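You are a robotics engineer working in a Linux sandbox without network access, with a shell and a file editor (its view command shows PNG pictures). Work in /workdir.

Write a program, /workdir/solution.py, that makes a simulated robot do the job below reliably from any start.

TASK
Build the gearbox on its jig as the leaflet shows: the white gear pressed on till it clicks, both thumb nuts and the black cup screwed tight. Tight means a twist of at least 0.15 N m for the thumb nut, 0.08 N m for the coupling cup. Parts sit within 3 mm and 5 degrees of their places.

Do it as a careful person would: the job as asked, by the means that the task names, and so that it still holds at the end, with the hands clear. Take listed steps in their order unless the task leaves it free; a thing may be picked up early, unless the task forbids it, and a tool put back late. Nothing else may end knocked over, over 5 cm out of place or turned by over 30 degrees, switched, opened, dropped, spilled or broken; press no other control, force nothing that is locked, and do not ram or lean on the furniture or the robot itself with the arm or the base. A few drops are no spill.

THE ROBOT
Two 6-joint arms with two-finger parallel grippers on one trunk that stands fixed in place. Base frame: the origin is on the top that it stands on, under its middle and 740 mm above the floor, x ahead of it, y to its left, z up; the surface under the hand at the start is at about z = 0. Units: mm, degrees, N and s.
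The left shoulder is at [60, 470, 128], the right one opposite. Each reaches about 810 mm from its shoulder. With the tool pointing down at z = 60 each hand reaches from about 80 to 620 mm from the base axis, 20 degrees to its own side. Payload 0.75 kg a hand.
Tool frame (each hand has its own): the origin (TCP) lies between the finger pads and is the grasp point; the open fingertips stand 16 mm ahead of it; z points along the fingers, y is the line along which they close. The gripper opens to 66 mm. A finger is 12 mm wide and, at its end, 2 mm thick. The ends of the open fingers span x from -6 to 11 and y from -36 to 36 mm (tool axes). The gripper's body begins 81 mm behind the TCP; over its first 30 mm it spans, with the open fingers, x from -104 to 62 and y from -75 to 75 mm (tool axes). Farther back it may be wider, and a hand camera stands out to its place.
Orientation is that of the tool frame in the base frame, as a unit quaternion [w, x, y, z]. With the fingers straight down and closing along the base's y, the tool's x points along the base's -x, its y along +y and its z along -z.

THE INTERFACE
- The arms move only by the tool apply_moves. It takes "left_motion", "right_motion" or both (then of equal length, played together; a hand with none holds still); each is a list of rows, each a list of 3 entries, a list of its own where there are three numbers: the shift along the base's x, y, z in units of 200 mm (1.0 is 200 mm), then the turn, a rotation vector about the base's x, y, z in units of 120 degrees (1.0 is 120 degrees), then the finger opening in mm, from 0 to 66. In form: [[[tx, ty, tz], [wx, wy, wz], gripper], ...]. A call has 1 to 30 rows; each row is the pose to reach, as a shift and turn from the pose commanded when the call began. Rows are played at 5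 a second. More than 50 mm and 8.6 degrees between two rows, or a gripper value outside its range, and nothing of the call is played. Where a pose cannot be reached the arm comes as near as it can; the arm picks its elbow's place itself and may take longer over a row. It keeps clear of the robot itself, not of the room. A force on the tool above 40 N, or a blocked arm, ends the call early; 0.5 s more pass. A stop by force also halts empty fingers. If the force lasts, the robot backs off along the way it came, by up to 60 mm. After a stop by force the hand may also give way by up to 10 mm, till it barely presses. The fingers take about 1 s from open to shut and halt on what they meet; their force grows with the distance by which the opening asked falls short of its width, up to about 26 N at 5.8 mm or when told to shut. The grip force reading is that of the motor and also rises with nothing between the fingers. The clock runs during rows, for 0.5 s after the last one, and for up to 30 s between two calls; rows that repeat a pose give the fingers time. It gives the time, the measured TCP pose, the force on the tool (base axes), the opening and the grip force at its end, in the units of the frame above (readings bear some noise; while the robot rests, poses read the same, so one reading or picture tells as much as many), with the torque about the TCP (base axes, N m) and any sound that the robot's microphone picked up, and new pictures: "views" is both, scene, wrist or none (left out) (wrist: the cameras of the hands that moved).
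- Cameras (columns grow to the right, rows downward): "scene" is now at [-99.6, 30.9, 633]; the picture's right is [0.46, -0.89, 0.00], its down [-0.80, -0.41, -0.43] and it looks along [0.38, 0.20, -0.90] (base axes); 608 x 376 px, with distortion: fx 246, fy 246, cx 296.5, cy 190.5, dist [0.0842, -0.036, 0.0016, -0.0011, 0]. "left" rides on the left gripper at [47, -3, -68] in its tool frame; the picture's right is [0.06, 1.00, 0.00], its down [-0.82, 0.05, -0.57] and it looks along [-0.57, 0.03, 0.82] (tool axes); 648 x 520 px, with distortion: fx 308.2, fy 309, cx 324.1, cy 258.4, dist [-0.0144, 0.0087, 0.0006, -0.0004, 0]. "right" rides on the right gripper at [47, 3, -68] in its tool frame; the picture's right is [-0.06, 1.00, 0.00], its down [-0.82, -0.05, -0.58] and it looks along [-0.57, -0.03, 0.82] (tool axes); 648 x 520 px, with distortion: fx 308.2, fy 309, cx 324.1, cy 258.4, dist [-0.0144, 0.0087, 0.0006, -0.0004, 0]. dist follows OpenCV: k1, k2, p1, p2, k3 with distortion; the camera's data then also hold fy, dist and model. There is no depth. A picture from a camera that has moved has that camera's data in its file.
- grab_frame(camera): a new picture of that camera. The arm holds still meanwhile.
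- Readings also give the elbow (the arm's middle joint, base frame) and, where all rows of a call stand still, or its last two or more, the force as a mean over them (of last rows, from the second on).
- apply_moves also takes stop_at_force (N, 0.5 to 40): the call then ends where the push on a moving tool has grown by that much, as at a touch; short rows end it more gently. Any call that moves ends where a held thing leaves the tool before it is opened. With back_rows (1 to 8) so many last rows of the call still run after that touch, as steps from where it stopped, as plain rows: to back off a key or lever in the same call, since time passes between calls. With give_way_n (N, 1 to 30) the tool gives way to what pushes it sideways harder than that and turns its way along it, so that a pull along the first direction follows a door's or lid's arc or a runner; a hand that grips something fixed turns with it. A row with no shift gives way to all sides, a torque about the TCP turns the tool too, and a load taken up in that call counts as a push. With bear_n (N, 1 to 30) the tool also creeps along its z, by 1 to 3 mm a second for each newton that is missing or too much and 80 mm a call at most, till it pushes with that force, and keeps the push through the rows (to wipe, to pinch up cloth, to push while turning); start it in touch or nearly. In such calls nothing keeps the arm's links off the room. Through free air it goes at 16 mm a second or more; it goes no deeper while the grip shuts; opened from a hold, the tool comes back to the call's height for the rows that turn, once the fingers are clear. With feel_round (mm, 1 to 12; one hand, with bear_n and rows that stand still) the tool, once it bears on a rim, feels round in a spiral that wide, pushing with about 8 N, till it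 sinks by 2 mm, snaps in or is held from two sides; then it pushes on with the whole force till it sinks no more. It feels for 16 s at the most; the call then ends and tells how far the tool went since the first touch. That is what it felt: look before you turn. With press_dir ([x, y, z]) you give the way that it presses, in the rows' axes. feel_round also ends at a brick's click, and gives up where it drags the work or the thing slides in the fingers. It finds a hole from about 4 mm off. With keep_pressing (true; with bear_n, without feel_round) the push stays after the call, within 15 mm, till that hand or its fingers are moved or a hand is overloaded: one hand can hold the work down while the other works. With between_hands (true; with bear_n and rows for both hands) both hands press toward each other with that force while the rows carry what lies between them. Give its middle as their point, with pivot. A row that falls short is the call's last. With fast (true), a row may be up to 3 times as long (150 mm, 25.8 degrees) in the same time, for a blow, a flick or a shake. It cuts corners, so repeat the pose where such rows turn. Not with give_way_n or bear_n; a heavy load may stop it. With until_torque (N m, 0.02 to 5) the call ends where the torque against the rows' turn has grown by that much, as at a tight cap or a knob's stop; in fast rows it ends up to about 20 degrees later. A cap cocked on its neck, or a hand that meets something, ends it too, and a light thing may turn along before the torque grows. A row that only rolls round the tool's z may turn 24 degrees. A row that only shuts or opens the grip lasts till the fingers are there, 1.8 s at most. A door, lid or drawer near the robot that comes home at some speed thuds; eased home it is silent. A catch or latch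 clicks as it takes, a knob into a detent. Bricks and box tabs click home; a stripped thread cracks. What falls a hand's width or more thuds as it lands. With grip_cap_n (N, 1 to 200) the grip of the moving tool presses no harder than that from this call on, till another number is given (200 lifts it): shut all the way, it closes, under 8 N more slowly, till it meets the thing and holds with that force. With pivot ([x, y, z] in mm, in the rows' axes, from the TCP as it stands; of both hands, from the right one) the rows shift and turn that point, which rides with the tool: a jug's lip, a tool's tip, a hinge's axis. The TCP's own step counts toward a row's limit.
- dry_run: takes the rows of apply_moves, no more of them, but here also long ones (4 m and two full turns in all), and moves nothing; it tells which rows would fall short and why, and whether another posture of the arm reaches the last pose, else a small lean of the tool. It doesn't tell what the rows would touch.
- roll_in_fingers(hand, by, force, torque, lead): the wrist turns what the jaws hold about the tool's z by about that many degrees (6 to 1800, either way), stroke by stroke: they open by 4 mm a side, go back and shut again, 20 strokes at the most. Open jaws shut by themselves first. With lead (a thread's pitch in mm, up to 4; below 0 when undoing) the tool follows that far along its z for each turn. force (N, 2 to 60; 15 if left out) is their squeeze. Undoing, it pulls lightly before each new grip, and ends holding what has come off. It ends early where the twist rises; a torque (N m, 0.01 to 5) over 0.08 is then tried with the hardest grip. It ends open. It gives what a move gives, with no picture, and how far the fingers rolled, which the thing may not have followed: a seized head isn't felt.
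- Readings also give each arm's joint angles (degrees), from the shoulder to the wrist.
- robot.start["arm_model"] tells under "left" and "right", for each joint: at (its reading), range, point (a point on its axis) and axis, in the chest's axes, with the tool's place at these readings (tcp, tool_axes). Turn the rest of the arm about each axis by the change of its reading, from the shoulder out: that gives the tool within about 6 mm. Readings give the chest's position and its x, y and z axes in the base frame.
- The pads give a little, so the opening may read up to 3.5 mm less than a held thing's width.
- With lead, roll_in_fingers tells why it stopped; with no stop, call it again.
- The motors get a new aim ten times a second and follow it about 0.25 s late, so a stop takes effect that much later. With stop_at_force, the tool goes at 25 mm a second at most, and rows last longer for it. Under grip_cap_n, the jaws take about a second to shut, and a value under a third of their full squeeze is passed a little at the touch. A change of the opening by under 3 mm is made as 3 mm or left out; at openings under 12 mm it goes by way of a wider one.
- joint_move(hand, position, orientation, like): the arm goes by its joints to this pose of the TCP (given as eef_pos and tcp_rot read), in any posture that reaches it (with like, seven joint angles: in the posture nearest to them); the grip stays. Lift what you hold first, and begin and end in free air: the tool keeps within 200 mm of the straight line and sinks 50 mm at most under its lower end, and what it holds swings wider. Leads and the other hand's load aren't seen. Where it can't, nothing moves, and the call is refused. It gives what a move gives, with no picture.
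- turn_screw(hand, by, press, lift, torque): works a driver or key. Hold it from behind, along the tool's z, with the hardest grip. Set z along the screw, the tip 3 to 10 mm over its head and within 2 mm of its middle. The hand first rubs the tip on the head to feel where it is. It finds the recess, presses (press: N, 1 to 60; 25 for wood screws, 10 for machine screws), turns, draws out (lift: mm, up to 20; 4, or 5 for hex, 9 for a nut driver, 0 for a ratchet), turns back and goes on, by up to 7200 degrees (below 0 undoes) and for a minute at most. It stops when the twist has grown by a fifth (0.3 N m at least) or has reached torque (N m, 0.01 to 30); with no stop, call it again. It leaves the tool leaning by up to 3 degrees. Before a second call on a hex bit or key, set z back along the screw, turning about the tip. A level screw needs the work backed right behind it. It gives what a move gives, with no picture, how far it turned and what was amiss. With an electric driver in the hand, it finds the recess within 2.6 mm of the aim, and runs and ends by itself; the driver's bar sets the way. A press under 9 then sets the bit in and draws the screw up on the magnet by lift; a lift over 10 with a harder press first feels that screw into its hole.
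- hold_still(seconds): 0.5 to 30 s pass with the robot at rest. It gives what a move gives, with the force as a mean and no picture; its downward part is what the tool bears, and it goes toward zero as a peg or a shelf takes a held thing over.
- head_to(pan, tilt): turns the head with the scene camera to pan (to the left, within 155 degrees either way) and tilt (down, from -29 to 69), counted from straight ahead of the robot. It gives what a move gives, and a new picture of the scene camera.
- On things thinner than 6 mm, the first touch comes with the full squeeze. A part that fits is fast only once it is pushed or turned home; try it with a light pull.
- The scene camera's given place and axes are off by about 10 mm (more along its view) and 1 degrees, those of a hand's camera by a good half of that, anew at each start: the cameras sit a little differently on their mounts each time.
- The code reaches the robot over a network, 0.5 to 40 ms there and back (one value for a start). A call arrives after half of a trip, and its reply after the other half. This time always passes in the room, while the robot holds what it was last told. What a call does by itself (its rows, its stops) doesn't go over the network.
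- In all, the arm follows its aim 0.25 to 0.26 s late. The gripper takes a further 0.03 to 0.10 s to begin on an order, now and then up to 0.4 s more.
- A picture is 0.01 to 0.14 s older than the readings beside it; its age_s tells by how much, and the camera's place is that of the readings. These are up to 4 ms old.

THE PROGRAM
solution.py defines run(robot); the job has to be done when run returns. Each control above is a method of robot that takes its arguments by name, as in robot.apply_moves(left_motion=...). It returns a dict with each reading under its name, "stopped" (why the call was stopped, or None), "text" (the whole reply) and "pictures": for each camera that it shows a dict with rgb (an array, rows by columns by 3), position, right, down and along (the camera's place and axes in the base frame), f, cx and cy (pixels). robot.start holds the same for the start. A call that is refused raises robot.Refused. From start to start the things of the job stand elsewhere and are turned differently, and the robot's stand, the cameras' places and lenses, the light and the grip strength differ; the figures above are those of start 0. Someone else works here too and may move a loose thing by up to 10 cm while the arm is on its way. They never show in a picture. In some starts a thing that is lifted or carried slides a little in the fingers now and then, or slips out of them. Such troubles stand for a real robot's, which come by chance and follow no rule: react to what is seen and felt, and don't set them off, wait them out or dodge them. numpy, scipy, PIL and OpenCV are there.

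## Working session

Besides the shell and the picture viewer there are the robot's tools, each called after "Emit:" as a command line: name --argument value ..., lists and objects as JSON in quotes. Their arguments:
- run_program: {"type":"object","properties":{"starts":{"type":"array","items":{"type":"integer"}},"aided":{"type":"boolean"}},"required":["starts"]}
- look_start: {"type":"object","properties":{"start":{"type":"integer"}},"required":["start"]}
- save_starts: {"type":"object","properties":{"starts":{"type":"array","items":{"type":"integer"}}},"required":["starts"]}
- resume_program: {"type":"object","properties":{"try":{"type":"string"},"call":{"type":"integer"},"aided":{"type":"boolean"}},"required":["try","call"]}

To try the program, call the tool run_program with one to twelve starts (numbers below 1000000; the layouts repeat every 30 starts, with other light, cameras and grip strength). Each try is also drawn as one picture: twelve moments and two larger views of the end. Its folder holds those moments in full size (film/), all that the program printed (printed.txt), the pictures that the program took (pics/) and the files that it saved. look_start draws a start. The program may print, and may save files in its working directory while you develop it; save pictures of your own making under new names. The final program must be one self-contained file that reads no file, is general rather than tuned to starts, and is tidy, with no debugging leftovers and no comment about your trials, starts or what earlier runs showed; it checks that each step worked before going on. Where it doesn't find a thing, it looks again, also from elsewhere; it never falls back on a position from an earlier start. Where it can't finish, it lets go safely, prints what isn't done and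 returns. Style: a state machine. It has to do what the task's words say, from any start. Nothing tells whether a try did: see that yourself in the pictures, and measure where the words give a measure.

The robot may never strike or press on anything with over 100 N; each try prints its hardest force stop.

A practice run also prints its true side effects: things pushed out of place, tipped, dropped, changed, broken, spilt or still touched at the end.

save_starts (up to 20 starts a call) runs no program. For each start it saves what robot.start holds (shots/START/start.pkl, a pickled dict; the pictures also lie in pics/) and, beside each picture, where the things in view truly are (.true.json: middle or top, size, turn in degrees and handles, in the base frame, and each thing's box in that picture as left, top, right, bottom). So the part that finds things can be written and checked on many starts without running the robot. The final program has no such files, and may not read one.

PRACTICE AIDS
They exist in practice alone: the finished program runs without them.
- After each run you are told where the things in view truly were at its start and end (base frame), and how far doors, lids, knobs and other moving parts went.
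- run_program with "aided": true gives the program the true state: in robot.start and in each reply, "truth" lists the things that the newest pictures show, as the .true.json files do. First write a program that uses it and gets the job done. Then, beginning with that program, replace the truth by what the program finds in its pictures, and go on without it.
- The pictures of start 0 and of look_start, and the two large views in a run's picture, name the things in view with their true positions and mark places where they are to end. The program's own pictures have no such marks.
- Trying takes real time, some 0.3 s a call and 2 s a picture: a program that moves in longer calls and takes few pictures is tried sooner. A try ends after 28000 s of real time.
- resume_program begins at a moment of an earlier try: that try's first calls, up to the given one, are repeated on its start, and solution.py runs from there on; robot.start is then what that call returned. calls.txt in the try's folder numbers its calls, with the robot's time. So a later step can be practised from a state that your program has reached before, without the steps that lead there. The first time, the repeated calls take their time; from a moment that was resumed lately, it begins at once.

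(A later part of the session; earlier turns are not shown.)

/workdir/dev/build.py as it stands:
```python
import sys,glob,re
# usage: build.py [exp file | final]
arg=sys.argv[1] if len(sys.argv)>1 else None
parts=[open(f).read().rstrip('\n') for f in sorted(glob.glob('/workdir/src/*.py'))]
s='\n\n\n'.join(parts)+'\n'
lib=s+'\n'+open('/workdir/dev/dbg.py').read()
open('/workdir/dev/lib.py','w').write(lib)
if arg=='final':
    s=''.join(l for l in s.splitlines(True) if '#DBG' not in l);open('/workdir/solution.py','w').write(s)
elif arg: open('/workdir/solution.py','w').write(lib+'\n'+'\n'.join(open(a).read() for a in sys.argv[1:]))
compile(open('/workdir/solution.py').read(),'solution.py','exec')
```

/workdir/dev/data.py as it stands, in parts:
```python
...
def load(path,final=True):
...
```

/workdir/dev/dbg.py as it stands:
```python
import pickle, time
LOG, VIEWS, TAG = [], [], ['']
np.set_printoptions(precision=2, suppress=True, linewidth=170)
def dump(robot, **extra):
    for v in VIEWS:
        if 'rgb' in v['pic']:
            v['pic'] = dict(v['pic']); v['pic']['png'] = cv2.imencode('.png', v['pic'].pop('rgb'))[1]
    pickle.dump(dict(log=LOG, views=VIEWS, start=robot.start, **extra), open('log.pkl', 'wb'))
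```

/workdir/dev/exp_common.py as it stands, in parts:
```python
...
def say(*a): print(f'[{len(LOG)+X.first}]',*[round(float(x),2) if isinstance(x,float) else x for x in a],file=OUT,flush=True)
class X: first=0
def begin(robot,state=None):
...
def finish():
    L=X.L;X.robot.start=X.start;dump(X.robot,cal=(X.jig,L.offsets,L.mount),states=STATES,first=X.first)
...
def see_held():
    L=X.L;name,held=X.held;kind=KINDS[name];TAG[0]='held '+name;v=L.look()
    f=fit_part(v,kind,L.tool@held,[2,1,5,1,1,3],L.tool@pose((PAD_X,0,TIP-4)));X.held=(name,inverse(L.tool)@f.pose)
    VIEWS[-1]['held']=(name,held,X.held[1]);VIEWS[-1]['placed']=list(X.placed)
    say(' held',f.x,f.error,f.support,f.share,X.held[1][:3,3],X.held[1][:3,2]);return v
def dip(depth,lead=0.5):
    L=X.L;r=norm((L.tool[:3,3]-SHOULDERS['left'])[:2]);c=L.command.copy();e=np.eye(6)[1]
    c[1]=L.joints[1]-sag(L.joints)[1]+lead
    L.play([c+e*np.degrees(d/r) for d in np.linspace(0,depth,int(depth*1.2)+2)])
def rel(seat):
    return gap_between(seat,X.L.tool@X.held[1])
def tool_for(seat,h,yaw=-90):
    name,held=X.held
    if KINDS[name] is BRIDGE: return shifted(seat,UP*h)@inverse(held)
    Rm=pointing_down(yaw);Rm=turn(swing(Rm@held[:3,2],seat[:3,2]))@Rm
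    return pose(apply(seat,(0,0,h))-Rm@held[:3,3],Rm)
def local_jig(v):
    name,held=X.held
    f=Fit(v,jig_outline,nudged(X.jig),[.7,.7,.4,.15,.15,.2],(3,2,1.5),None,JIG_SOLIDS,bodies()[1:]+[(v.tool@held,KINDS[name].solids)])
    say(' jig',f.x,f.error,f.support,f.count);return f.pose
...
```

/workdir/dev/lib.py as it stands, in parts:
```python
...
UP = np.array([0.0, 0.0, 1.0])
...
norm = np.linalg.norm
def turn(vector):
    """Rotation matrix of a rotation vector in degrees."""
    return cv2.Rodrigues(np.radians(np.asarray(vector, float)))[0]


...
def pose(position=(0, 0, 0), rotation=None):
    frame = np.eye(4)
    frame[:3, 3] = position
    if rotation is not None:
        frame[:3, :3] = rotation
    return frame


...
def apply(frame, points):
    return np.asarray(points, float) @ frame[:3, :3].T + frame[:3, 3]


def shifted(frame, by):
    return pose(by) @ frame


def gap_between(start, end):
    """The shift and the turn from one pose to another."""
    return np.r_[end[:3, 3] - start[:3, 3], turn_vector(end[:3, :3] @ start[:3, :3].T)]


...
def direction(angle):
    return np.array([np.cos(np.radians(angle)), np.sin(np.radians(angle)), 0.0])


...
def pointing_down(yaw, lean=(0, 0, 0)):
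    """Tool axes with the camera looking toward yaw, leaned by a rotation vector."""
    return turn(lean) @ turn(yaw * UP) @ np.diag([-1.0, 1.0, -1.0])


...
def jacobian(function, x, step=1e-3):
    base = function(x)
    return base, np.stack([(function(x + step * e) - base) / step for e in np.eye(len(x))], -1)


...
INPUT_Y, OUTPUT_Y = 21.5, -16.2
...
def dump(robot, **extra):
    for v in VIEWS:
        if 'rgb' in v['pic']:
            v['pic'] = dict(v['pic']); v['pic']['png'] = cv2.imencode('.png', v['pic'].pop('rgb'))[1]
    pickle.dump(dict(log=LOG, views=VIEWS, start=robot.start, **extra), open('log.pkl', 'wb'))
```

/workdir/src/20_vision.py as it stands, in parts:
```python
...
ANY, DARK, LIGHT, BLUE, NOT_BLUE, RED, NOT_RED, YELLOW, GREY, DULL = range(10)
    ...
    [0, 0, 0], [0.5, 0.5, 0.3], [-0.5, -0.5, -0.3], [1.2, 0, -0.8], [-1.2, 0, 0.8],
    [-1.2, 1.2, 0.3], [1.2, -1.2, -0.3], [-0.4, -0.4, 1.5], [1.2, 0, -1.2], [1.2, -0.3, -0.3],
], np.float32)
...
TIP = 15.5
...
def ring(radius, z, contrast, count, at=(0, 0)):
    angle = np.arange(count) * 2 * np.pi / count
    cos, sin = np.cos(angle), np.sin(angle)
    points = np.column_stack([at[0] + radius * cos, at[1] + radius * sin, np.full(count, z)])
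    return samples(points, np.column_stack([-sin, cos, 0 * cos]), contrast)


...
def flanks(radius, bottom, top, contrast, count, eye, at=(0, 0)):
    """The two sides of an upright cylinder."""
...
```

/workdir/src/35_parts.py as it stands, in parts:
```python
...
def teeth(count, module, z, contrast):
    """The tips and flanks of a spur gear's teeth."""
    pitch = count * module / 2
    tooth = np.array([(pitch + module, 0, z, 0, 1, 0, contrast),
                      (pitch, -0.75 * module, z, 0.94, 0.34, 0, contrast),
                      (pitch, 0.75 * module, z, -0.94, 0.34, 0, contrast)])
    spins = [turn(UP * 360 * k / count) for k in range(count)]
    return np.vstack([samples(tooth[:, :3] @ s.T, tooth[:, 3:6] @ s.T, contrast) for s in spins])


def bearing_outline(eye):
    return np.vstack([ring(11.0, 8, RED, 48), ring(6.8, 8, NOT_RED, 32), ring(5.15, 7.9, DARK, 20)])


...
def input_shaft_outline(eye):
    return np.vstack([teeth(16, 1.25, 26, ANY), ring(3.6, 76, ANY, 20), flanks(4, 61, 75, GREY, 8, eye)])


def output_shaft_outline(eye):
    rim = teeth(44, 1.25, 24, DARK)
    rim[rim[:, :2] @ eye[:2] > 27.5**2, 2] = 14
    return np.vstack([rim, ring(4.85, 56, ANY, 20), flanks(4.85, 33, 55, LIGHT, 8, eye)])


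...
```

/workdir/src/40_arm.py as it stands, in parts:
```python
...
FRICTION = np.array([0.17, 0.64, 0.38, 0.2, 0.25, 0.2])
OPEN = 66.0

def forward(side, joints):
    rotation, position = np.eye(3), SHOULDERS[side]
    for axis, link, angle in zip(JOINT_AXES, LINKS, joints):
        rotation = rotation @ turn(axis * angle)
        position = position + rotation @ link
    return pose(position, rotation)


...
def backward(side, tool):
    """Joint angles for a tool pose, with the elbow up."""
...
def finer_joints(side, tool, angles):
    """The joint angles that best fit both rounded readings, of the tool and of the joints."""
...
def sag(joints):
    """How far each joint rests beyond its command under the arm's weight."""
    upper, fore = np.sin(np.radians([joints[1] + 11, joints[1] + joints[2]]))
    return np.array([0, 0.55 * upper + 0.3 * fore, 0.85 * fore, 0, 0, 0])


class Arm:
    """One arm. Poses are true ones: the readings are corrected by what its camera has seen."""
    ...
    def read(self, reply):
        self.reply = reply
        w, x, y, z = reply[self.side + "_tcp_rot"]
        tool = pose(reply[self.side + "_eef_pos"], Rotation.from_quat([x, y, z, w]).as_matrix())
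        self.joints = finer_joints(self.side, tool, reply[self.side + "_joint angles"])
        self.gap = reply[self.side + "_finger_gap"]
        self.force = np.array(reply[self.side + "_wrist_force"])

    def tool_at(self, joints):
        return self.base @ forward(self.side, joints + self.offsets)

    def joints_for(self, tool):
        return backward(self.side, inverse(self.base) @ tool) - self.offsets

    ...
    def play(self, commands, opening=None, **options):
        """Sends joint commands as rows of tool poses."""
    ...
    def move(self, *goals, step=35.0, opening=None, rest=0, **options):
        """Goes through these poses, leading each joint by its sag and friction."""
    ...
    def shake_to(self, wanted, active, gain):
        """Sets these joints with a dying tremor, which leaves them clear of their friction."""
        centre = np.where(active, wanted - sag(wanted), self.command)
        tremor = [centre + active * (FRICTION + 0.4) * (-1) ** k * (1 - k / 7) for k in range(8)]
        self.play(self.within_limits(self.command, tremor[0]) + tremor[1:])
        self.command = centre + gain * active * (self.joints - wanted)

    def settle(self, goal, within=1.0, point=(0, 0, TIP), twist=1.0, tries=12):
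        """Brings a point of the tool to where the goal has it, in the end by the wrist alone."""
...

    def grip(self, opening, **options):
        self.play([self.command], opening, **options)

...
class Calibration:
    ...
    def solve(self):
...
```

```bash
cd /workdir && python - <<'EOF'
p='src/35_parts.py';s=open(p).read()
s=s.replace("0.75 * module","0.68 * module")
s=s.replace('''    rim = teeth(44, 1.25, 24, DARK)
    rim[rim[:, :2] @ eye[:2] > 27.5**2, 2] = 14
    return np.vstack([rim, ring(4.85, 56, ANY, 20), flanks(4.85, 33, 55, LIGHT, 8, eye)])''','''    return np.vstack([teeth(44, 1.25, 24.5, DARK), ring(3.7, 57, ANY, 32)])''')
s=s.replace("ring(3.6, 76, ANY, 20)","ring(3.5, 76, ANY, 24)")
s=s.replace("ring(11.0, 8, RED, 48), ring(6.8, 8, NOT_RED, 32), ring(5.15, 7.9, DARK, 20)","ring(10.85, 8, RED, 48), ring(6.87, 8, NOT_RED, 32)")
open(p,'w').write(s)
p='src/20_vision.py';s=open(p).read()
s=s.replace("[-1.2, 1.2, 0.3], [1.2, -1.2, -0.3]","[-1.3, 1.3, 0], [1.3, -1.3, 0]")
open(p,'w').write(s)
p='src/40_arm.py';s=open(p).read()
s=s.replace("OPEN = 66.0","STIFFNESS = np.array([0.75, 4.6, 4.0, 0.18, 0.65, 0.18])\nOPEN = 66.0")
s=s.replace('''    def grip(self, opening''','''    def yielding(self, joints, force, point):
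        """How far the joints give way when a point of the tool bears down with this force."""
        slopes = jacobian(lambda q: apply(self.tool_at(q), point), joints)[1]
        return -force * np.degrees(slopes[2]) / 1000 / STIFFNESS

    def bear(self, goal, force, point=(0, 0, TIP), rows=8, tremor=1.0):
        """Goes toward the goal and bears down there, trembling so that nothing sticks."""
        wanted = self.joints_for(goal)
        end = wanted - sag(wanted) + self.yielding(wanted, force, point)
        ramp = [*np.linspace(self.command, end, rows + 1)[1:], end, end, end]
        sizes = [1] * rows + [0.8, 0.4, 0]
        self.play([command + (FRICTION + 0.2) * tremor * size * (-1) ** k
                   for k, (command, size) in enumerate(zip(ramp, sizes))])

    def grip(self, opening''')
open(p,'w').write(s)
EOF
cat > dev/exp2.py <<'EOF'
def run(robot):
    try:
        begin(robot,('/workdir/runs/009_start23/log.pkl',127));L=X.L
        seat=local_jig(see_held())@pose((0,OUTPUT_Y,15));pt=X.held[1][:3,3]
        for x,y in [(0,0),(0,1),(0,2),(0,3),(0,-1),(0,-2),(0,-3),(1,0),(2,0),(-1,0),(-2,0),(1,1),(-1,1),(1,-1),(-1,-1)]:
            L.move(tool_for(seat,12.5),step=3)
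            L.settle(shifted(tool_for(seat,12),(x,y,0)),0.4,pt,2);a=rel(seat)[:3]
            dip(5);b=rel(seat)[:3];f=L.force
            L.bear(L.tool,4,pt,4);say((x,y),a,b,f,rel(seat)[:3],L.force)
        L.move(tool_for(seat,14),step=3);see_held()
    finally: finish()
EOF
python dev/build.py dev/exp_common.py dev/exp2.py
```

```text
(no output)
```

Emit:
resume_program --try "009_start23" --call 127 --aided true

```text
start 23: the program ran to its end; ended at 521 s after 145 calls; force stops 0; side effects: gb output is still touched; picture: runs/010_start23/film.png
truly, at the start (base frame, mm): sealed bearing middle [446.0, 98.0, 4.0], turned 91.0 degrees; sealed bearing middle [306.0, 471.0, 4.0], turned -13.0 degrees; sealed bearing middle [318.0, 424.0, 4.0], turned 6.0 degrees; sealed bearing middle [412.0, 181.0, 4.0], turned -100.0 degrees; input shaft middle [410.0, 495.0, 43.0], turned -90.0 degrees; geared output shaft middle [327.0, 583.0, 29.0], turned 146.0 degrees; bearing bridge middle [185.0, 107.0, 6.0], turned -126.0 degrees; gear spacer middle [449.0, 246.0, 4.0], turned -157.0 degrees; thumb nut middle [407.0, 253.0, 7.0], turned -98.0 degrees; thumb nut middle [407.0, 33.0, 7.0], turned 109.0 degrees; drive gear middle [217.0, 274.0, 5.0], turned -17.0 degrees; coupling cup middle [378.0, 133.0, 14.0], turned -24.0 degrees; car leaflet middle [626.0, -420.0, 133.0], turned -90.0 degrees; yellow-ringed slick tyre middle [425.0, -256.0, 24.0], turned -90.0 degrees; engine cowl middle [335.0, -260.0, 18.0], turned -90.0 degrees; gearbox leaflet middle [611.0, 301.0, 133.0], turned -92.0 degrees
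truly, at the end (base frame, mm): sealed bearing middle [335.0, 254.0, 20.0], turned 44.0 degrees; sealed bearing middle [335.0, 292.0, 20.0], turned -60.0 degrees; sealed bearing middle [318.0, 424.0, 4.0], turned 6.0 degrees; sealed bearing middle [412.0, 181.0, 4.0], turned -100.0 degrees; input shaft middle [410.0, 495.0, 43.0], turned -90.0 degrees; geared output shaft middle [335.0, 253.0, 56.0], turned 37.0 degrees; bearing bridge middle [185.0, 107.0, 6.0], turned -126.0 degrees; gear spacer middle [449.0, 246.0, 4.0], turned -157.0 degrees; thumb nut middle [407.0, 253.0, 7.0], turned -98.0 degrees; thumb nut middle [407.0, 33.0, 7.0], turned 109.0 degrees; drive gear middle [217.0, 274.0, 5.0], turned -17.0 degrees; coupling cup middle [378.0, 133.0, 14.0], turned -24.0 degrees; gearbox leaflet middle [611.0, 301.0, 133.0], turned -92.0 degrees; engine cowl middle [335.0, -260.0, 18.0], turned -90.0 degrees; yellow-ringed slick tyre middle [425.0, -256.0, 24.0], turned -90.0 degrees; car leaflet middle [626.0, -420.0, 133.0], turned -90.0 degrees
truly, parts that move: spares box right back ear turns from 90 (shut) to 0 (open) degrees: 0 at the start, 0 to 0 on the way, 0 at the end; spares box right lid wing turns from 90 (shut) to 0 (open) degrees: 0 at the start, 0 to 0 on the way, 0 at the end; spares box right side turns from 90 (shut) to 0 (open) degrees: 0 at the start, 0 to 0 on the way, 0 at the end
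```

```bash
cd /workdir && ls runs | tail -2; cat $(ls -d runs/* | tail -1)/out.txt | tr -s ' '
```

```text
009_start23
010_start23
[128] held [-0.27 0.08 -0.14 0.52 0.23 0.68] [0.06 0.03 0.11 0.11 0.09 0.15] 0.71 0.68 [ 3.56 -0.14 49.35] [ 0.01 0. -1. ]
[128] jig [ 0.19 0.41 0.32 -0.07 0.11 0.01] [0.04 0.07 0.09 0.12 0.1 0.08] 0.86 121
[133] (0, 0) [-0.03 -0.11 11.58] [-1.36 0.91 7.3 ] [-2.9 3. -0.7] [-1.13 1.09 4.93] [ 6.8 -4.7 -1.6]
[141] (0, 1) [-0.09 1.08 11.52] [-1.14 1.51 8.24] [-1.8 0.8 1.4] [-1.04 2.31 5.68] [ 5.6 -3.8 -1.9]
[150] (0, 2) [ 0.06 1.86 12.2 ] [ 0.36 1.37 10.02] [-2.5 1.3 1.6] [0.54 1.15 9.91] [ 4.4 -3.6 1.1]
[157] (0, 3) [ 0.12 3.07 12.11] [-0.84 2.34 9.26] [-2.9 2.4 1.4] [-0.73 2.81 7.51] [ 8. -6.9 -2.3]
[170] (0, -1) [ 0.29 -0.87 12.31] [ 0.12 -0.61 9.88] [-5.9 4.6 4.6] [ 0.51 -0.78 9.88] [ 6. -5.2 6.5]
[182] (0, -2) [ 0.07 -2.37 12.29] [ 0.16 -2.18 10.15] [-0.7 1.5 4.1] [-0.28 -1.67 10.19] [ 2. -1.6 0.4]
[197] (0, -3) [ 0.07 -3.55 12.18] [ 0.11 -3.58 10.22] [ 0.6 -0.1 1. ] [ 0.22 -2.97 10.33] [ 4.4 -2. -1.8]
[211] (1, 0) [ 1.12 0.05 12.28] [ 0.73 -0.15 9.95] [-2.5 1.4 4.1] [ 0.83 -0.16 9.95] [ 1. -1.4 -0.3]
[220] (2, 0) [ 1.99 -0.05 12.4 ] [ 2.5 -0.09 10.06] [-5.8 4.3 3.7] [ 2.6 -0.04 10.17] [ 0.2 -0.2 -2.9]
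[226] (-1, 0) [-0.96 0.32 12.41] [-0.79 -0.43 10.01] [-6.6 5.7 1. ] [ 0.27 -1.1 9.97] [ 1.7 -1.1 3.7]
[234] (-2, 0) [-2.1 0.14 11.75] [-1.8 -0.2 9.86] [-1.1 0.9 4.2] [-2.02 0.14 10.07] [-2.1 2.4 -2.3]
[245] (1, 1) [ 1.01 0.9 12.1 ] [1.03 1.16 9.67] [-7.1 6.1 1.8] [1.39 0.87 9.85] [ 1.6 -0.1 0.3]
[251] (-1, 1) [-0.92 1.24 12.13] [-1.63 1.09 9.72] [-5.5 5.2 1.1] [-1.63 1.23 9.81] [ 5.7 -4.6 1.4]
[259] (1, -1) [ 1.08 -0.88 11.56] [ 1.96 -1.61 9.86] [-6.8 6.2 7.1] [ 1.8 -1.42 9.97] [ 2.3 -1.3 2.1]
[270] (-1, -1) [-0.91 -1.02 12. ] [-0.92 -1.38 9.64] [-5.2 4.2 3.8] [-0.73 -1.37 9.73] [ 3.9 -3.7 3.2]
[272] held [-1.03 -0.03 -3.03 -0.18 -0.14 -2.03] [0.13 0.06 0.14 0.16 0.19 0.49] 0.54 0.68 [ 1.19 -0.08 49.17] [ 0.04 -0. -1. ]
```

```bash
cd /workdir && cat > /tmp/t.py <<'EOF'
import sys;sys.path.insert(0,'dev')
from data import *
L=pickle.load(open('runs/010_start23/log.pkl','rb'))['log']
for k in range(183,212):
    l=L[k-128];p=L[k-129];print(k,l['q']-p['q'],apply(l['tool'],(3.5,0,49.3))-apply(L[196-128]['tool'],(3.5,0,49.3)),round(l['reply']['time']-p['reply']['time'],1))
EOF
python /tmp/t.py
```

```text
183 [ 0.24 -0.63  0.25  0.07 -0.21  0.2 ] [0.92 3.01 2.64] 1.3
184 [-0.3   0.04 -0.02 -0.1   0.28 -0.1 ] [-1.37  2.04  2.5 ] 2.1
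185 [-0.07  0.43 -0.48  0.    0.02 -0.22] [0.25 0.14 2.1 ] 2.2
186 [-0.02  0.   -0.05  0.09 -0.   -0.13] [0.62 0.07 2.29] 2.1
187 [ 0.01  0.   -0.02  0.02  0.13 -0.08] [0.36 0.45 2.4 ] 2.1
188 [-0.42  0.12  0.09  0.04 -0.55 -0.16] [ 0.08 -2.4   1.24] 2.1
189 [ 0.6   0.    0.26 -0.19  0.35  0.7 ] [-0.61  1.98  0.06] 2.1
190 [-0.14 -0.04  0.02  0.36 -0.22 -0.8 ] [0.42 1.77 0.24] 2.1
191 [ 0.18 -0.07 -0.13 -0.38 -0.1   1.1 ] [1.35 0.54 1.24] 2.2
192 [-0.04  0.03 -0.02 -0.02  0.41 -0.56] [-0.17  1.38  1.22] 2.1
193 [ 0.01 -0.03 -0.03 -0.29  0.16  0.4 ] [-1.16  0.85  1.54] 2.1
194 [ 0.01 -0.02 -0.03  0.2  -0.26 -0.04] [0.45 0.6  1.78] 2.1
195 [ 0.   -0.05  0.02 -0.2  -0.01  0.05] [-0.04  0.04  1.96] 2.1
196 [-0.06  0.32  0.01  0.09 -0.16 -0.18] [0. 0. 0.] 2.2
197 [ 0.11  0.   -0.03 -0.03  0.11  0.24] [0.11 0.62 0.11] 1.9
198 [ 0.   -0.9   0.36  0.47 -0.16 -0.22] [1.13 2.13 3.9 ] 1.3
199 [ 0.26  0.    0.16 -0.13  0.16  0.09] [0.41 4.1  3.17] 2.1
200 [-0.04  0.19 -0.26 -0.03 -0.31  0.3 ] [2.36 2.09 3.19] 2.1
201 [ 0.14  0.4  -0.03  0.12  0.13 -0.05] [2.34 3.83 0.9 ] 2.2
202 [-0.12 -0.12  0.19 -0.24  0.12 -0.13] [0.02 3.59 0.72] 2.1
203 [-0.23 -0.01  0.02  0.38 -0.1  -0.28] [0.3  3.4  0.72] 2.1
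204 [ 0.19 -0.05 -0.05 -0.13  0.22  0.28] [0.33 4.27 1.24] 2.1
205 [ 0.   -0.03 -0.02 -0.12 -0.34  0.03] [1.32 2.87 1.46] 2.1
206 [ 0.08 -0.01 -0.02  0.1   0.11 -0.12] [1.6  3.78 1.58] 2.2
207 [-0.01 -0.04  0.   -0.4   0.23  0.19] [-0.14  3.15  1.79] 2.1
208 [ 0.09  0.01 -0.03  0.23 -0.06  0.12] [1.13 3.94 1.9 ] 2.1
209 [ 0.01 -0.04  0.01 -0.1  -0.02  0.12] [1.02 3.64 2.06] 2.1
210 [-0.04  0.37  0.03 -0.05 -0.16 -0.23] [ 0.63  3.43 -0.28] 2.1
211 [ 0.01  0.01 -0.01  0.   -0.    0.  ] [ 0.73  3.43 -0.28] 2.0
```

```bash
cd /workdir && cat > /tmp/t.py <<'EOF'
import sys;sys.path.insert(0,'dev')
from data import *
log=pickle.load(open('runs/006_start0/log.pkl','rb'))
def q(d,side='left'):
    w,x,y,z=d[side+'_tcp_rot'];return finer_joints(side,pose(d[side+'_eef_pos'],Rotation.from_quat([x,y,z,w]).as_matrix()),d[side+'_joint angles'])
for d in log[17:67]:
    C=pose(*d['cmd'][:2]);T=forward('left',q(d));R=turn(-q(d)[0]*UP);g=gap_between(C,T)
    print(R@g[:3],R@g[3:],R@d['left_wrist_force'],R@d['left_moment'])
EOF
python /tmp/t.py | tr -s ' '
```

```text
[-5.39 -0.58 -3.87] [-0.16 0.92 -0.05] [-6.54 -1.13 -0.9 ] [-0.11 -0.11 0.06]
[-4.84 0.51 -4.1 ] [ 0.02 0.97 -0.09] [1.9 0.71 1.7 ] [-0.03 0.28 -0.03]
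[-4.52 0.33 -4.13] [ 0.16 1.1 -0.17] [-1.92 -0.08 1.2 ] [-0.04 0.19 0. ]
[-3.25 1.38 -5.04] [ 0.28 0.96 -0.2 ] [ 5.87 -0.2 0.7 ] [0.06 0.27 0. ]
[-2.93 1.07 -5.69] [ 0.41 0.94 -0.28] [3.21 0.29 0.3 ] [ 0.1 -0.05 -0.06]
[-2.64 1.39 -6.11] [ 0.56 1.1 -0.32] [ 8.71 -0.04 0.6 ] [ 0.11 0.02 -0.05]
[-3.05 1.34 -7.34] [ 0.24 1.29 -0. ] [10.66 0.47 1.1 ] [ 0.11 0.24 -0.09]
[-2.9 1.4 -7.48] [ 0.37 1.44 -0.06] [10.2 -0.03 -0.8 ] [ 0.09 -0.05 -0.08]
[-2.51 0.73 -7.9 ] [0.15 1.59 0. ] [ 9.74 0.66 -1.1 ] [ 0.17 -0.02 -0.04]
[-2.91 2.16 -8.82] [0.19 1.41 0.04] [13.58 0.86 -0.7 ] [ 0.13 0.26 -0.05]
[-3.44 1.32 -8.47] [ 0.33 1.53 -0.2 ] [12.13 0.45 -1.5 ] [ 0.13 0.2 -0.04]
[-3.19 1.56 -8.59] [ 0.44 1.63 -0.23] [12.01 0.91 -2.9 ] [ 0.1 -0.03 -0.08]
[-3.27 0.72 -8.83] [ 0.02 1.59 -0.09] [10. 0.31 -1.2 ] [ 0.07 0.1 -0.01]
[-2.97 0.32 -8.77] [ 0.17 1.71 -0.25] [11.76 0.36 -1.2 ] [ 0.03 -0.03 -0.01]
[-3.01 1.37 -8.5 ] [ 0.24 1.48 -0.3 ] [13.42 -0.55 0.7 ] [ 0.11 0.25 -0.06]
[-3.39 1.55 -9.14] [ 0.39 1.62 -0.42] [10.13 0.4 -1.5 ] [ 0.12 0.11 -0.06]
[-3.86 0.71 -9.38] [-0.03 1.62 -0.28] [12.55 0.6 -0.3 ] [ 0.12 0.27 -0.07]
[-3.68 1.67 -9.51] [ 0.15 1.75 -0.12] [ 8.36 0.41 -1.6 ] [ 0.1 0.12 -0.07]
[-3.35 1.54 -9.24] [ 0.18 1.55 -0.25] [12.17 0.18 0.2 ] [ 0.13 0.27 -0.03]
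[-3.5 1.22 -8.59] [ 0.3 1.58 -0.34] [13.04 0.78 -0.3 ] [ 0.08 0.12 -0.05]
[-3.73 0.74 -8.5 ] [ 0.26 1.53 -0.32] [10.74 -0.29 -0.7 ] [ 0.1 0.26 -0.05]
[-3.81 0.26 -8.42] [ 0.21 1.48 -0.3 ] [ 8.33 -0.51 -1.1 ] [ 0.13 0.19 -0.05]
[-3.96 -0.29 -8.24] [ 0.16 1.43 -0.29] [ 8.85 0.12 -1. ] [ 0.11 0.2 -0.07]
[-4.11 -0.71 -8.17] [ 0.11 1.39 -0.26] [ 7.8 0.78 -0.6 ] [ 0.1 0.19 -0.05]
[-4.19 -1.19 -8.09] [ 0.07 1.34 -0.25] [ 7.14 0.02 -0.1 ] [ 0.05 0.19 -0.07]
[-3.98 -1.11 -7.91] [ 0.04 1.19 -0.14] [ 7.4 -0.85 0.2 ] [0.1 0.27 0.03]
[-4.41 -1.37 -7.93] [-0.04 1.25 -0.09] [-0.51 -0.48 -3. ] [-0.11 -0.29 0.04]
[-4.54 -1.21 -7.75] [-0.09 1.2 0.04] [-0.37 -0.48 -2.6 ] [-0.12 -0.27 0.06]
[-4.55 -1.62 -7.58] [-0.13 1.13 0.06] [ 0.21 -0.22 -2.8 ] [-0.08 -0.27 0.07]
[-4.56 -1.47 -7.58] [-0.18 1.06 0.08] [ 1.27 -0.04 -1.4 ] [-0.09 -0.05 0.05]
[-4.57 -1.75 -7.41] [-0.21 1. 0.11] [ 0.76 -0.52 -0.5 ] [-0.08 -0. 0.06]
[-4.56 -1.31 -7.14] [-0.26 0.92 0.1 ] [ 0.06 -0.21 -1. ] [-0.11 -0.02 0.06]
[-4.61 -1.37 -6.95] [-0.3 0.81 0.15] [-4.11 -0.27 -1.7 ] [-0.12 -0.12 0.05]
[-4.66 -0.86 -6.97] [-0.35 0.77 0.14] [-0.87 -0.53 -1.9 ] [-0.08 -0.06 0.07]
[-4.67 -1.28 -6.79] [-0.39 0.7 0.16] [ 0.05 -0.5 -0.9 ] [-0.06 -0.05 0.1 ]
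[-5.17 0.45 -5.72] [ 0.21 0.89 -0.06] [-8.93 -0.35 -1.7 ] [-0.1 -0.24 0.04]
[-5.17 -0.11 -5.54] [ 0.16 0.85 -0.05] [-7.96 0.95 -2.4 ] [-0.09 -0.26 0.04]
[-4.97 -0.62 -5.18] [ 0.13 0.76 -0.1 ] [-9.15 -0.42 -2.5 ] [-0.14 -0.26 0.07]
[-4.98 -1.03 -5.1 ] [ 0.07 0.7 -0.12] [-5. -1.08 0.7 ] [-0.12 0.01 0.04]
[-4.97 -1.15 -5.02] [ 0.04 0.62 -0.24] [-3.01 -0.87 1.1 ] [-0.08 0.05 0.05]
[-5.04 -1.35 -4.94] [-0.01 0.57 -0.19] [-5.22 0.5 -0.8 ] [-0.08 0.02 0.05]
[-5.39 -1.27 -4.86] [ 0.1 0.71 -0.26] [-6.82 -0.57 -0.8 ] [-0.12 -0.25 0.08]
[-5.46 -1.32 -4.78] [ 0.04 0.66 -0.15] [-9. -0.25 -1.9 ] [-0.15 -0.26 0.06]
[-5.56 -1.03 -4.69] [ 0.02 0.56 -0.02] [-8.47 -1.11 -1.6 ] [-0.1 -0.25 0.05]
[-5.64 -1.52 -4.52] [-0.03 0.5 -0.01] [-7.77 0.35 -1.3 ] [-0.08 -0.21 0.06]
[-5.63 -1.51 -4.62] [-0.04 0.54 -0.08] [-7.94 -0.35 -0.3 ] [-0.06 -0.1 0.05]
[-5.62 -1.63 -4.66] [-0.1 0.51 0.03] [-6.46 -0.33 0.6 ] [-0.14 0.18 0.03]
[-6.01 -1.05 -4.88] [ 0.05 0.72 -0.06] [-10.06 -0.23 -3.1 ] [-0.11 -0.25 0.03]
[-6. -1.19 -4.8 ] [ 0.02 0.66 -0.03] [-8.56 0.06 -1.1 ] [-0.08 -0.12 0.05]
[-6. -1.62 -4.74] [-0.02 0.62 -0.01] [-8.18 -0.8 -0.3 ] [-0.09 -0.04 0.04]
```

```bash
cd /workdir && cat > dev/exp3.py <<'EOF'
def run(robot):
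    L=Arm(robot,'left');out=[]
    try:
        T=pose((335,250,110),pointing_down(-90));L.move(shifted(T,[0,0,20]),T);L.settle(T,2);b=L.joints[0]
        for name,v,n in(('tan',.2*direction(b+90),24),('rad',.2*direction(b),40),('q5',4,30),('q4',3,30),('q1',0,24)):
            L.shake_to(L.joints_for(T),np.ones(6,bool),.5);q0=L.joints;T0=L.tool;R=turn(-b*UP)
            for k in range(n):
                c=L.command+.04*np.eye(6)[v] if name[0]=='q' else backward('left',shifted(forward('left',L.command),v))
                L.play([c]);out.append((name,k+1,L.joints-q0,R@gap_between(T0,L.tool)[:3],R@L.force,R@L.reply['left_moment']))
    finally:
        dump(robot,out=out)
EOF
python dev/build.py dev/exp3.py
```

```text
(no output)
```

Emit:
run_program --starts '[23]' --aided true

```text
start 23: the program ran to its end; ended at 125 s after 156 calls; force stops 0; side effects: none; picture: runs/011_start23/film.png
truly, at the start (base frame, mm): sealed bearing middle [446.0, 98.0, 4.0], turned 91.0 degrees; sealed bearing middle [306.0, 471.0, 4.0], turned -13.0 degrees; sealed bearing middle [318.0, 424.0, 4.0], turned 6.0 degrees; sealed bearing middle [412.0, 181.0, 4.0], turned -100.0 degrees; input shaft middle [410.0, 495.0, 43.0], turned -90.0 degrees; geared output shaft middle [327.0, 583.0, 29.0], turned 146.0 degrees; bearing bridge middle [185.0, 107.0, 6.0], turned -126.0 degrees; gear spacer middle [449.0, 246.0, 4.0], turned -157.0 degrees; thumb nut middle [407.0, 253.0, 7.0], turned -98.0 degrees; thumb nut middle [407.0, 33.0, 7.0], turned 109.0 degrees; drive gear middle [217.0, 274.0, 5.0], turned -17.0 degrees; coupling cup middle [378.0, 133.0, 14.0], turned -24.0 degrees; car leaflet middle [626.0, -420.0, 133.0], turned -90.0 degrees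; yellow-ringed slick tyre middle [425.0, -256.0, 24.0], turned -90.0 degrees; engine cowl middle [335.0, -260.0, 18.0], turned -90.0 degrees; gearbox leaflet middle [611.0, 301.0, 133.0], turned -92.0 degrees
truly, at the end (base frame, mm): sealed bearing middle [446.0, 98.0, 4.0], turned 91.0 degrees; sealed bearing middle [306.0, 471.0, 4.0], turned -13.0 degrees; sealed bearing middle [318.0, 424.0, 4.0], turned 6.0 degrees; sealed bearing middle [412.0, 181.0, 4.0], turned -100.0 degrees; input shaft middle [410.0, 495.0, 43.0], turned -90.0 degrees; geared output shaft middle [327.0, 583.0, 29.0], turned 146.0 degrees; bearing bridge middle [185.0, 107.0, 6.0], turned -126.0 degrees; gear spacer middle [449.0, 246.0, 4.0], turned -157.0 degrees; thumb nut middle [407.0, 253.0, 7.0], turned -98.0 degrees; thumb nut middle [407.0, 33.0, 7.0], turned 109.0 degrees; drive gear middle [217.0, 274.0, 5.0], turned -17.0 degrees; coupling cup middle [378.0, 133.0, 14.0], turned -24.0 degrees; car leaflet middle [626.0, -420.0, 133.0], turned -90.0 degrees; gearbox leaflet middle [611.0, 301.0, 133.0], turned -92.0 degrees; yellow-ringed slick tyre middle [425.0, -256.0, 24.0], turned -90.0 degrees; engine cowl middle [335.0, -260.0, 18.0], turned -90.0 degrees
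```

```bash
cd /workdir && python -c "
import sys;sys.path.insert(0,'dev')
from data import *
O=pickle.load(open('runs/011_start23/log.pkl','rb'))['out']
f=lambda a,s=100:' '.join(str(int(round(x*s))) for x in a)
for n in('tan','rad','q5','q4','q1'):
    o=[x for x in O if x[0]==n];q=np.array([x[2] for x in o]);p=np.array([x[3] for x in o]);F=np.array([x[4] for x in o]);M=np.array([x[5] for x in o])
    print(n)
    t=n in('tan','q4','q1')
    for j in((0,3,5) if t else (1,2,4)): print(' q%d'%(j+1),f(q[:,j]))
    print(' p',f(p[:,int(t)],10));print(' F',f(F[:,int(t)],10));print(' M',f(M[:,1-int(t)]))
"
```

```text
tan
 q1 0 0 0 0 1 2 -1 -3 -2 8 8 24 24 24 25 40 43 43 43 44 42 41 42 59
 q4 5 10 10 10 8 9 12 16 16 16 16 19 19 19 19 17 13 13 13 14 19 19 19 18
 q6 -1 -2 -2 -2 -5 -5 -7 -8 -8 2 2 14 14 14 15 33 35 35 35 35 37 37 37 56
 p 2 3 3 3 3 4 3 3 4 10 10 21 21 21 21 30 31 31 31 31 32 31 32 42
 F 12 6 4 4 1 6 -2 -5 1 -5 1 -6 -8 1 -8 -2 -3 -13 -4 2 -4 -18 -5 -4
 M -11 -14 -10 -7 -14 -8 -11 -11 -7 -6 -8 -13 -10 -10 -7 -10 -7 -9 -9 -10 -4 -4 -4 -5
rad
 q2 -1 0 0 0 1 1 0 -1 1 1 2 -1 0 2 2 3 2 2 0 5 5 7 10 23 22 22 24 39 40 50 51 51 56 57 58 65 69 69 71 71
 q3 -1 -5 -6 -9 -14 -16 -19 -20 -24 -26 -29 -28 -31 -36 -40 -43 -48 -50 -51 -55 -58 -60 -60 -66 -67 -70 -73 -95 -98 -101 -104 -106 -108 -116 -119 -136 -139 -141 -145 -148
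 q5 1 6 10 15 15 15 14 15 14 18 18 14 13 16 17 16 16 16 18 21 21 20 18 20 16 16 19 17 17 17 15 16 18 19 18 27 27 28 31 30
 p 0 1 0 -1 2 4 5 6 8 8 10 10 12 14 16 17 20 22 22 23 24 26 26 28 31 32 33 45 46 48 50 51 51 55 57 63 64 65 66 68
 F -17 -18 -44 -65 -66 -63 -62 -94 -81 -81 -67 -97 -91 -84 -73 -99 -87 -94 -90 -89 -84 -90 -101 -102 -107 -87 -85 -110 -85 -113 -100 -100 -113 -107 -100 -110 -103 -92 -90 -103
 M -28 -4 -31 -27 -32 -25 -27 -21 -18 -17 -17 -3 -1 -8 -8 -17 -3 -14 -11 15 11 12 5 9 7 -11 -8 -30 -4 -11 -11 -14 -5 -27 -30 -17 -13 -14 -9 -12
q5
 q2 -3 -4 -3 -5 -5 -7 -7 -8 -10 -10 -11 -11 -13 -14 -15 -13 -15 -15 -16 -16 -17 -18 -18 -17 -19 -20 -20 -23 -23 -28
 q3 4 5 3 7 7 9 9 10 12 12 14 14 16 20 19 17 17 17 18 18 17 19 19 20 22 24 24 27 27 32
 q5 -8 -8 -19 -20 -20 -19 -19 -19 -16 -16 -16 -16 -15 23 24 41 43 43 43 43 44 45 45 44 41 42 42 41 41 57
 p 1 0 5 4 4 2 2 2 -1 -1 -2 -2 -3 -19 -19 -23 -24 -24 -24 -24 -24 -26 -26 -26 -26 -27 -27 -29 -29 -36
 F 82 81 77 60 48 53 51 59 47 62 76 59 74 -11 0 46 39 33 36 40 71 84 67 73 74 74 64 59 80 23
 M 28 25 13 -12 -9 -5 -10 -11 -29 2 2 4 0 -31 -22 -27 -2 -3 -5 -1 4 3 -27 -30 5 3 4 0 4 -30
q4
 q1 0 0 -1 -1 0 0 0 -1 -3 -3 -2 -2 -2 -1 -1 5 8 8 6 7 7 7 6 8 11 10 9 10 16 17
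 q4 0 0 1 1 1 1 32 33 38 38 38 38 38 37 37 38 39 39 75 76 76 76 76 90 88 93 92 92 93 93
 q6 0 0 13 13 13 13 7 1 0 0 0 0 0 1 1 3 4 5 10 14 14 14 14 34 28 27 26 27 30 30
 p 0 0 0 0 0 0 10 10 11 11 11 11 11 12 12 15 17 18 28 29 29 29 28 34 35 36 35 36 40 40
 F 1 6 0 4 -5 5 -2 -5 -2 -3 -7 0 0 -3 -2 -12 -11 -9 -6 1 -7 -4 9 -12 5 0 -7 0 -3 -7
 M -1 -4 1 1 0 0 -11 -13 -11 -10 -9 -14 -7 -6 -8 -7 -8 -8 -10 -9 -10 -7 -9 -10 -12 -10 -9 -11 -9 -12
q1
 q1 0 0 1 1 2 0 -1 -1 -1 2 15 16 16 29 40 40 41 40 55 56 58 70 74 72
 q4 0 0 0 0 -1 4 6 6 6 1 -1 0 0 5 3 3 3 3 6 6 2 -1 -1 2
 q6 0 0 0 0 6 -14 -20 -20 -20 -17 -13 -13 -13 -16 -5 -5 -4 -5 -11 -11 -9 -5 -3 -5
 p 0 0 1 1 1 1 1 1 1 1 9 10 10 20 26 26 26 25 36 36 36 43 45 45
 F 0 -1 4 -7 -9 -10 -4 -1 -1 -3 -3 -9 -1 -5 -3 -13 0 0 0 0 4 -7 -9 -2
 M -4 1 -5 0 -1 -2 -2 1 3 -1 -2 2 -2 3 1 -2 0 3 0 -2 1 -1 5 0
```

```bash
cd /workdir && cat > dev/exp3.py <<'EOF'
def run(robot):
    L=Arm(robot,'left');out=[];E=np.eye(6)
    try:
        T=pose((335,250,110),pointing_down(-90));L.move(shifted(T,[0,0,20]),T);L.settle(T,2);b=L.joints[0]
        for var,w in(('A',[E[1]*.2,-E[1]*.35]),('B',[E[5]*2,-E[5]*2])):
          for name,v,n in(('tan',.2*direction(b+90),20),('q5',4,26),('q4',3,24)):
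            L.shake_to(L.joints_for(T),np.ones(6,bool),.5);q0=L.joints;T0=L.tool;R=turn(-b*UP)
            for k in range(n):
                c=L.command+.04*np.eye(6)[v] if name[0]=='q' else backward('left',shifted(forward('left',L.command),v))
                L.play([c+x for x in w]+[c]);out.append((var+name,k+1,L.joints-q0,R@gap_between(T0,L.tool)[:3],R@L.force,R@L.reply['left_moment']))
    finally:
        dump(robot,out=out)
EOF
cat > dev/an3.py <<'EOF'
import sys;sys.path.insert(0,'dev')
from data import *
O=pickle.load(open(sorted(glob.glob('runs/*'))[-1]+'/log.pkl','rb'))['out']
f=lambda a,s=100:' '.join(str(int(round(x*s))) for x in a)
for n in dict.fromkeys(x[0] for x in O):
    o=[x for x in O if x[0]==n];q=np.array([x[2] for x in o]);p=np.array([x[3] for x in o]);F=np.array([x[4] for x in o]);M=np.array([x[5] for x in o])
    print(n)
    t=n[1:] in('tan','q4','q1')
    for j in((0,3) if t else (1,2,4)): print(' q%d'%(j+1),f(q[:,j]))
    print(' p',f(p[:,int(t)],10));print(' M',f(M[:,1-int(t)]))
EOF
python dev/build.py dev/exp3.py
```

```text
(no output)
```

Emit:
run_program --starts '[23]' --aided true

```text
start 23: the program ran to its end; ended at 178 s after 149 calls; force stops 0; side effects: none; picture: runs/012_start23/film.png
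truly, at the start (base frame, mm): sealed bearing middle [446.0, 98.0, 4.0], turned 91.0 degrees; sealed bearing middle [306.0, 471.0, 4.0], turned -13.0 degrees; sealed bearing middle [318.0, 424.0, 4.0], turned 6.0 degrees; sealed bearing middle [412.0, 181.0, 4.0], turned -100.0 degrees; input shaft middle [410.0, 495.0, 43.0], turned -90.0 degrees; geared output shaft middle [327.0, 583.0, 29.0], turned 146.0 degrees; bearing bridge middle [185.0, 107.0, 6.0], turned -126.0 degrees; gear spacer middle [449.0, 246.0, 4.0], turned -157.0 degrees; thumb nut middle [407.0, 253.0, 7.0], turned -98.0 degrees; thumb nut middle [407.0, 33.0, 7.0], turned 109.0 degrees; drive gear middle [217.0, 274.0, 5.0], turned -17.0 degrees; coupling cup middle [378.0, 133.0, 14.0], turned -24.0 degrees; car leaflet middle [626.0, -420.0, 133.0], turned -90.0 degrees; yellow-ringed slick tyre middle [425.0, -256.0, 24.0], turned -90.0 degrees; engine cowl middle [335.0, -260.0, 18.0], turned -90.0 degrees; gearbox leaflet middle [611.0, 301.0, 133.0], turned -92.0 degrees
truly, at the end (base frame, mm): sealed bearing middle [446.0, 98.0, 4.0], turned 91.0 degrees; sealed bearing middle [306.0, 471.0, 4.0], turned -13.0 degrees; sealed bearing middle [318.0, 424.0, 4.0], turned 6.0 degrees; sealed bearing middle [412.0, 181.0, 4.0], turned -100.0 degrees; input shaft middle [410.0, 495.0, 43.0], turned -90.0 degrees; geared output shaft middle [327.0, 583.0, 29.0], turned 146.0 degrees; bearing bridge middle [185.0, 107.0, 6.0], turned -126.0 degrees; gear spacer middle [449.0, 246.0, 4.0], turned -157.0 degrees; thumb nut middle [407.0, 253.0, 7.0], turned -98.0 degrees; thumb nut middle [407.0, 33.0, 7.0], turned 109.0 degrees; drive gear middle [217.0, 274.0, 5.0], turned -17.0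 degrees; coupling cup middle [378.0, 133.0, 14.0], turned -24.0 degrees; car leaflet middle [626.0, -420.0, 133.0], turned -90.0 degrees; gearbox leaflet middle [611.0, 301.0, 133.0], turned -92.0 degrees; yellow-ringed slick tyre middle [425.0, -256.0, 24.0], turned -90.0 degrees; engine cowl middle [335.0, -260.0, 18.0], turned -90.0 degrees
```

```bash
cd /workdir && python dev/an3.py
```

```text
Atan
 q1 0 4 6 10 16 18 17 19 23 31 31 37 45 49 51 53 55 53 56 57
 q4 -9 -10 -9 -9 -9 -13 -14 -10 -11 -12 -12 -23 -20 -15 -14 1 -3 1 -3 -3
 p -3 -1 1 4 7 7 6 8 11 15 15 15 21 25 26 33 33 33 34 34
 M 11 11 10 14 7 14 8 8 12 11 9 9 0 -5 1 0 0 -5 1 1
Aq5
 q2 0 0 -1 -3 -5 -7 -7 -10 -15 -8 -12 -12 -12 -14 -17 -18 -18 -22 -22 -23 -24 -22 -24 -25 -24 -24
 q3 -2 -4 -7 -7 -6 -4 -6 -4 -4 -10 -13 -13 -13 -13 -11 -12 -12 -10 -9 -10 -9 -11 -8 -7 -6 -7
 q5 0 11 0 17 24 20 25 20 71 19 59 59 49 61 68 69 69 68 69 75 70 64 60 60 65 91
 p 1 -1 4 -2 -5 -5 -5 -4 -22 -1 -13 -13 -9 -14 -17 -17 -17 -18 -18 -20 -19 -16 -15 -16 -18 -27
 M 29 -27 12 -4 5 29 3 12 20 -1 -2 28 13 -12 -1 26 -2 1 -1 21 22 11 -16 14 -14 -28
Aq4
 q1 0 0 0 0 0 0 0 -7 -9 -10 -9 -10 -10 -11 -9 -9 -10 -10 -9 -9 -6 -7 -22 -18
 q4 0 0 -2 -2 -2 -2 31 34 33 33 33 33 33 32 66 66 65 65 65 65 73 83 104 99
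 p 0 0 -1 -1 -1 -1 10 6 5 5 5 5 5 4 15 15 15 15 15 15 20 23 20 21
 M 13 13 12 8 6 7 8 4 4 6 7 3 6 9 -2 1 9 -2 -2 -4 4 3 -12 -10
Btan
 q1 -1 0 2 4 7 9 8 12 17 22 22 26 34 45 53 56 55 57 58 62
 q4 2 0 -3 -2 -1 0 0 -3 0 -3 -2 -1 -3 -3 -1 0 -1 -2 -1 -1
 p 0 0 0 2 4 6 5 7 11 12 13 16 20 27 32 34 34 34 35 38
 M 3 1 2 1 -1 4 -2 1 2 -4 1 0 1 0 4 -1 1 0 5 5
Bq5
 q2 0 -2 -2 -4 -6 -3 -8 -9 -8 -9 -9 -10 -10 -11 -12 -13 -13 -15 -15 -16 -20 -19 -21 -21 -23 -26
 q3 0 2 3 3 5 6 10 7 6 5 3 2 2 2 1 2 2 4 4 6 11 12 14 15 17 18
 q5 3 3 10 11 6 15 20 54 53 54 54 55 55 56 57 58 58 59 59 61 55 55 56 82 83 81
 p -1 -2 -5 -5 -5 -9 -12 -22 -22 -22 -20 -20 -20 -20 -20 -21 -21 -22 -22 -24 -25 -25 -27 -36 -37 -38
 M -3 -6 -28 -14 -11 -28 -31 -32 -18 -24 -26 10 -26 -21 10 -18 11 -11 13 -13 20 17 16 14 14 -16
Bq4
 q1 6 6 8 7 11 16 16 15 16 10 12 13 13 10 10 11 12 11 14 22 18 18 18 21
 q4 -2 3 2 3 4 11 11 16 15 60 56 56 56 61 61 60 58 61 59 61 92 91 93 86
 p 3 5 5 5 8 13 13 14 14 25 25 26 26 26 26 26 26 27 27 33 41 40 41 41
 M 2 4 -2 1 3 1 0 2 -1 1 -3 0 1 0 -3 -4 0 3 1 -4 -4 -5 -2 -1
```

```bash
cd /workdir && cat > dev/exp_settle.py <<'EOF'
def run(robot):
    L=Arm(robot,'left');rng=np.random.default_rng(int(abs(L.joints[1])*1000));out=[];E=np.eye(6);pt=(3,0,30)
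    try:
        for trial in range(24):
            S=trial%6
            T=pose((335+rng.normal()*10,220+rng.normal()*30,110+rng.normal()*3),pointing_down(-90))
            L.move(shifted(T,[rng.normal()*20,rng.normal()*20,40]),shifted(T,[0,0,12]),T,rest=1)
            aim=apply(T,pt);tr=[(L.command,L.joints,apply(L.tool,pt)-aim)];bias=np.zeros(3);sg=np.zeros(3)
            for it in range(8):
                if it>=3: aim=apply(T,pt)+rng.normal(size=3)*.7
                m,J=jacobian(lambda q:apply(L.tool_at(q),pt)-aim,L.joints);e=np.linalg.solve(J[:,:3],-m);tq=L.joints[:3]+e
                c=L.command.copy();c[:3]=tq-sag(L.joints)[:3]-bias
                if S<4:
                    amp,lo,n,rw,hold=[((.25,.95,-.95),0,8,1,1),((0,.8,-.8),.4,6,1,1),((.1,.75,-.75),.5,4,1,2),((.1,.8,.7),.4,6,2,1)][S]
                    rows=[c+np.r_[amp,0,0,0]*(-1)**k*s for k,s in enumerate(np.linspace(1,lo,n)) for _ in range(hold)]+[c]
                else:
                    rw=1;sg=np.where(abs(e)>.02,np.sign(e),0)
                    c[:3]=c[:3]+sg*[.1,.45,.33];rows=[c]*4
                    if S==5: c=c.copy();c[:3]-=sg*[.1,.45,.33];rows+=[c,c]
                rows=[r+E[5]*rw*((len(rows)-1-k)%2) for k,r in enumerate(rows)]
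                L.play(rows);bias+=(L.joints[:3]-tq)*(1 if it==0 else .6)
                tr.append((L.command,L.joints-np.r_[tq,tr[-1][1][3:]*0+tr[0][1][3:]],apply(L.tool,pt)-aim))
            out.append((S,np.array(tr)))
            L.command=L.command+np.r_[bias,0,0,0]*.5*(S<4)
    finally:
        dump(robot,out=out)
EOF
cat > dev/an_settle.py <<'EOF'
import sys;sys.path.insert(0,'dev')
from data import *
O=[o for f in sorted(glob.glob(f'runs/{sys.argv[1]}_*')) for o in pickle.load(open(f+'/log.pkl','rb'))['out']]
for S in sorted({s for s,t in O}):
    A=np.array([t for s,t in O if s==S])
    lat=norm(A[:,:,2,:2] if A.ndim==4 else 0,axis=2)
    print('S',S,'lat rms',np.sqrt((lat**2).mean(0)),'z',np.sqrt((A[:,:,2,2]**2).mean(0)))
    print('   joint rms',np.sqrt((A[:,3:,1,:3]**2).mean((0,1))),'wrist change',np.diff(A[:,2:,1,3:],axis=1).std((0,1)))
EOF
sed -i 's/apply(L.tool,pt)-aim)/np.r_[apply(L.tool,pt)-aim,0,0,0])/g' dev/exp_settle.py
python dev/build.py dev/exp_settle.py
```

```text
(no output)
```

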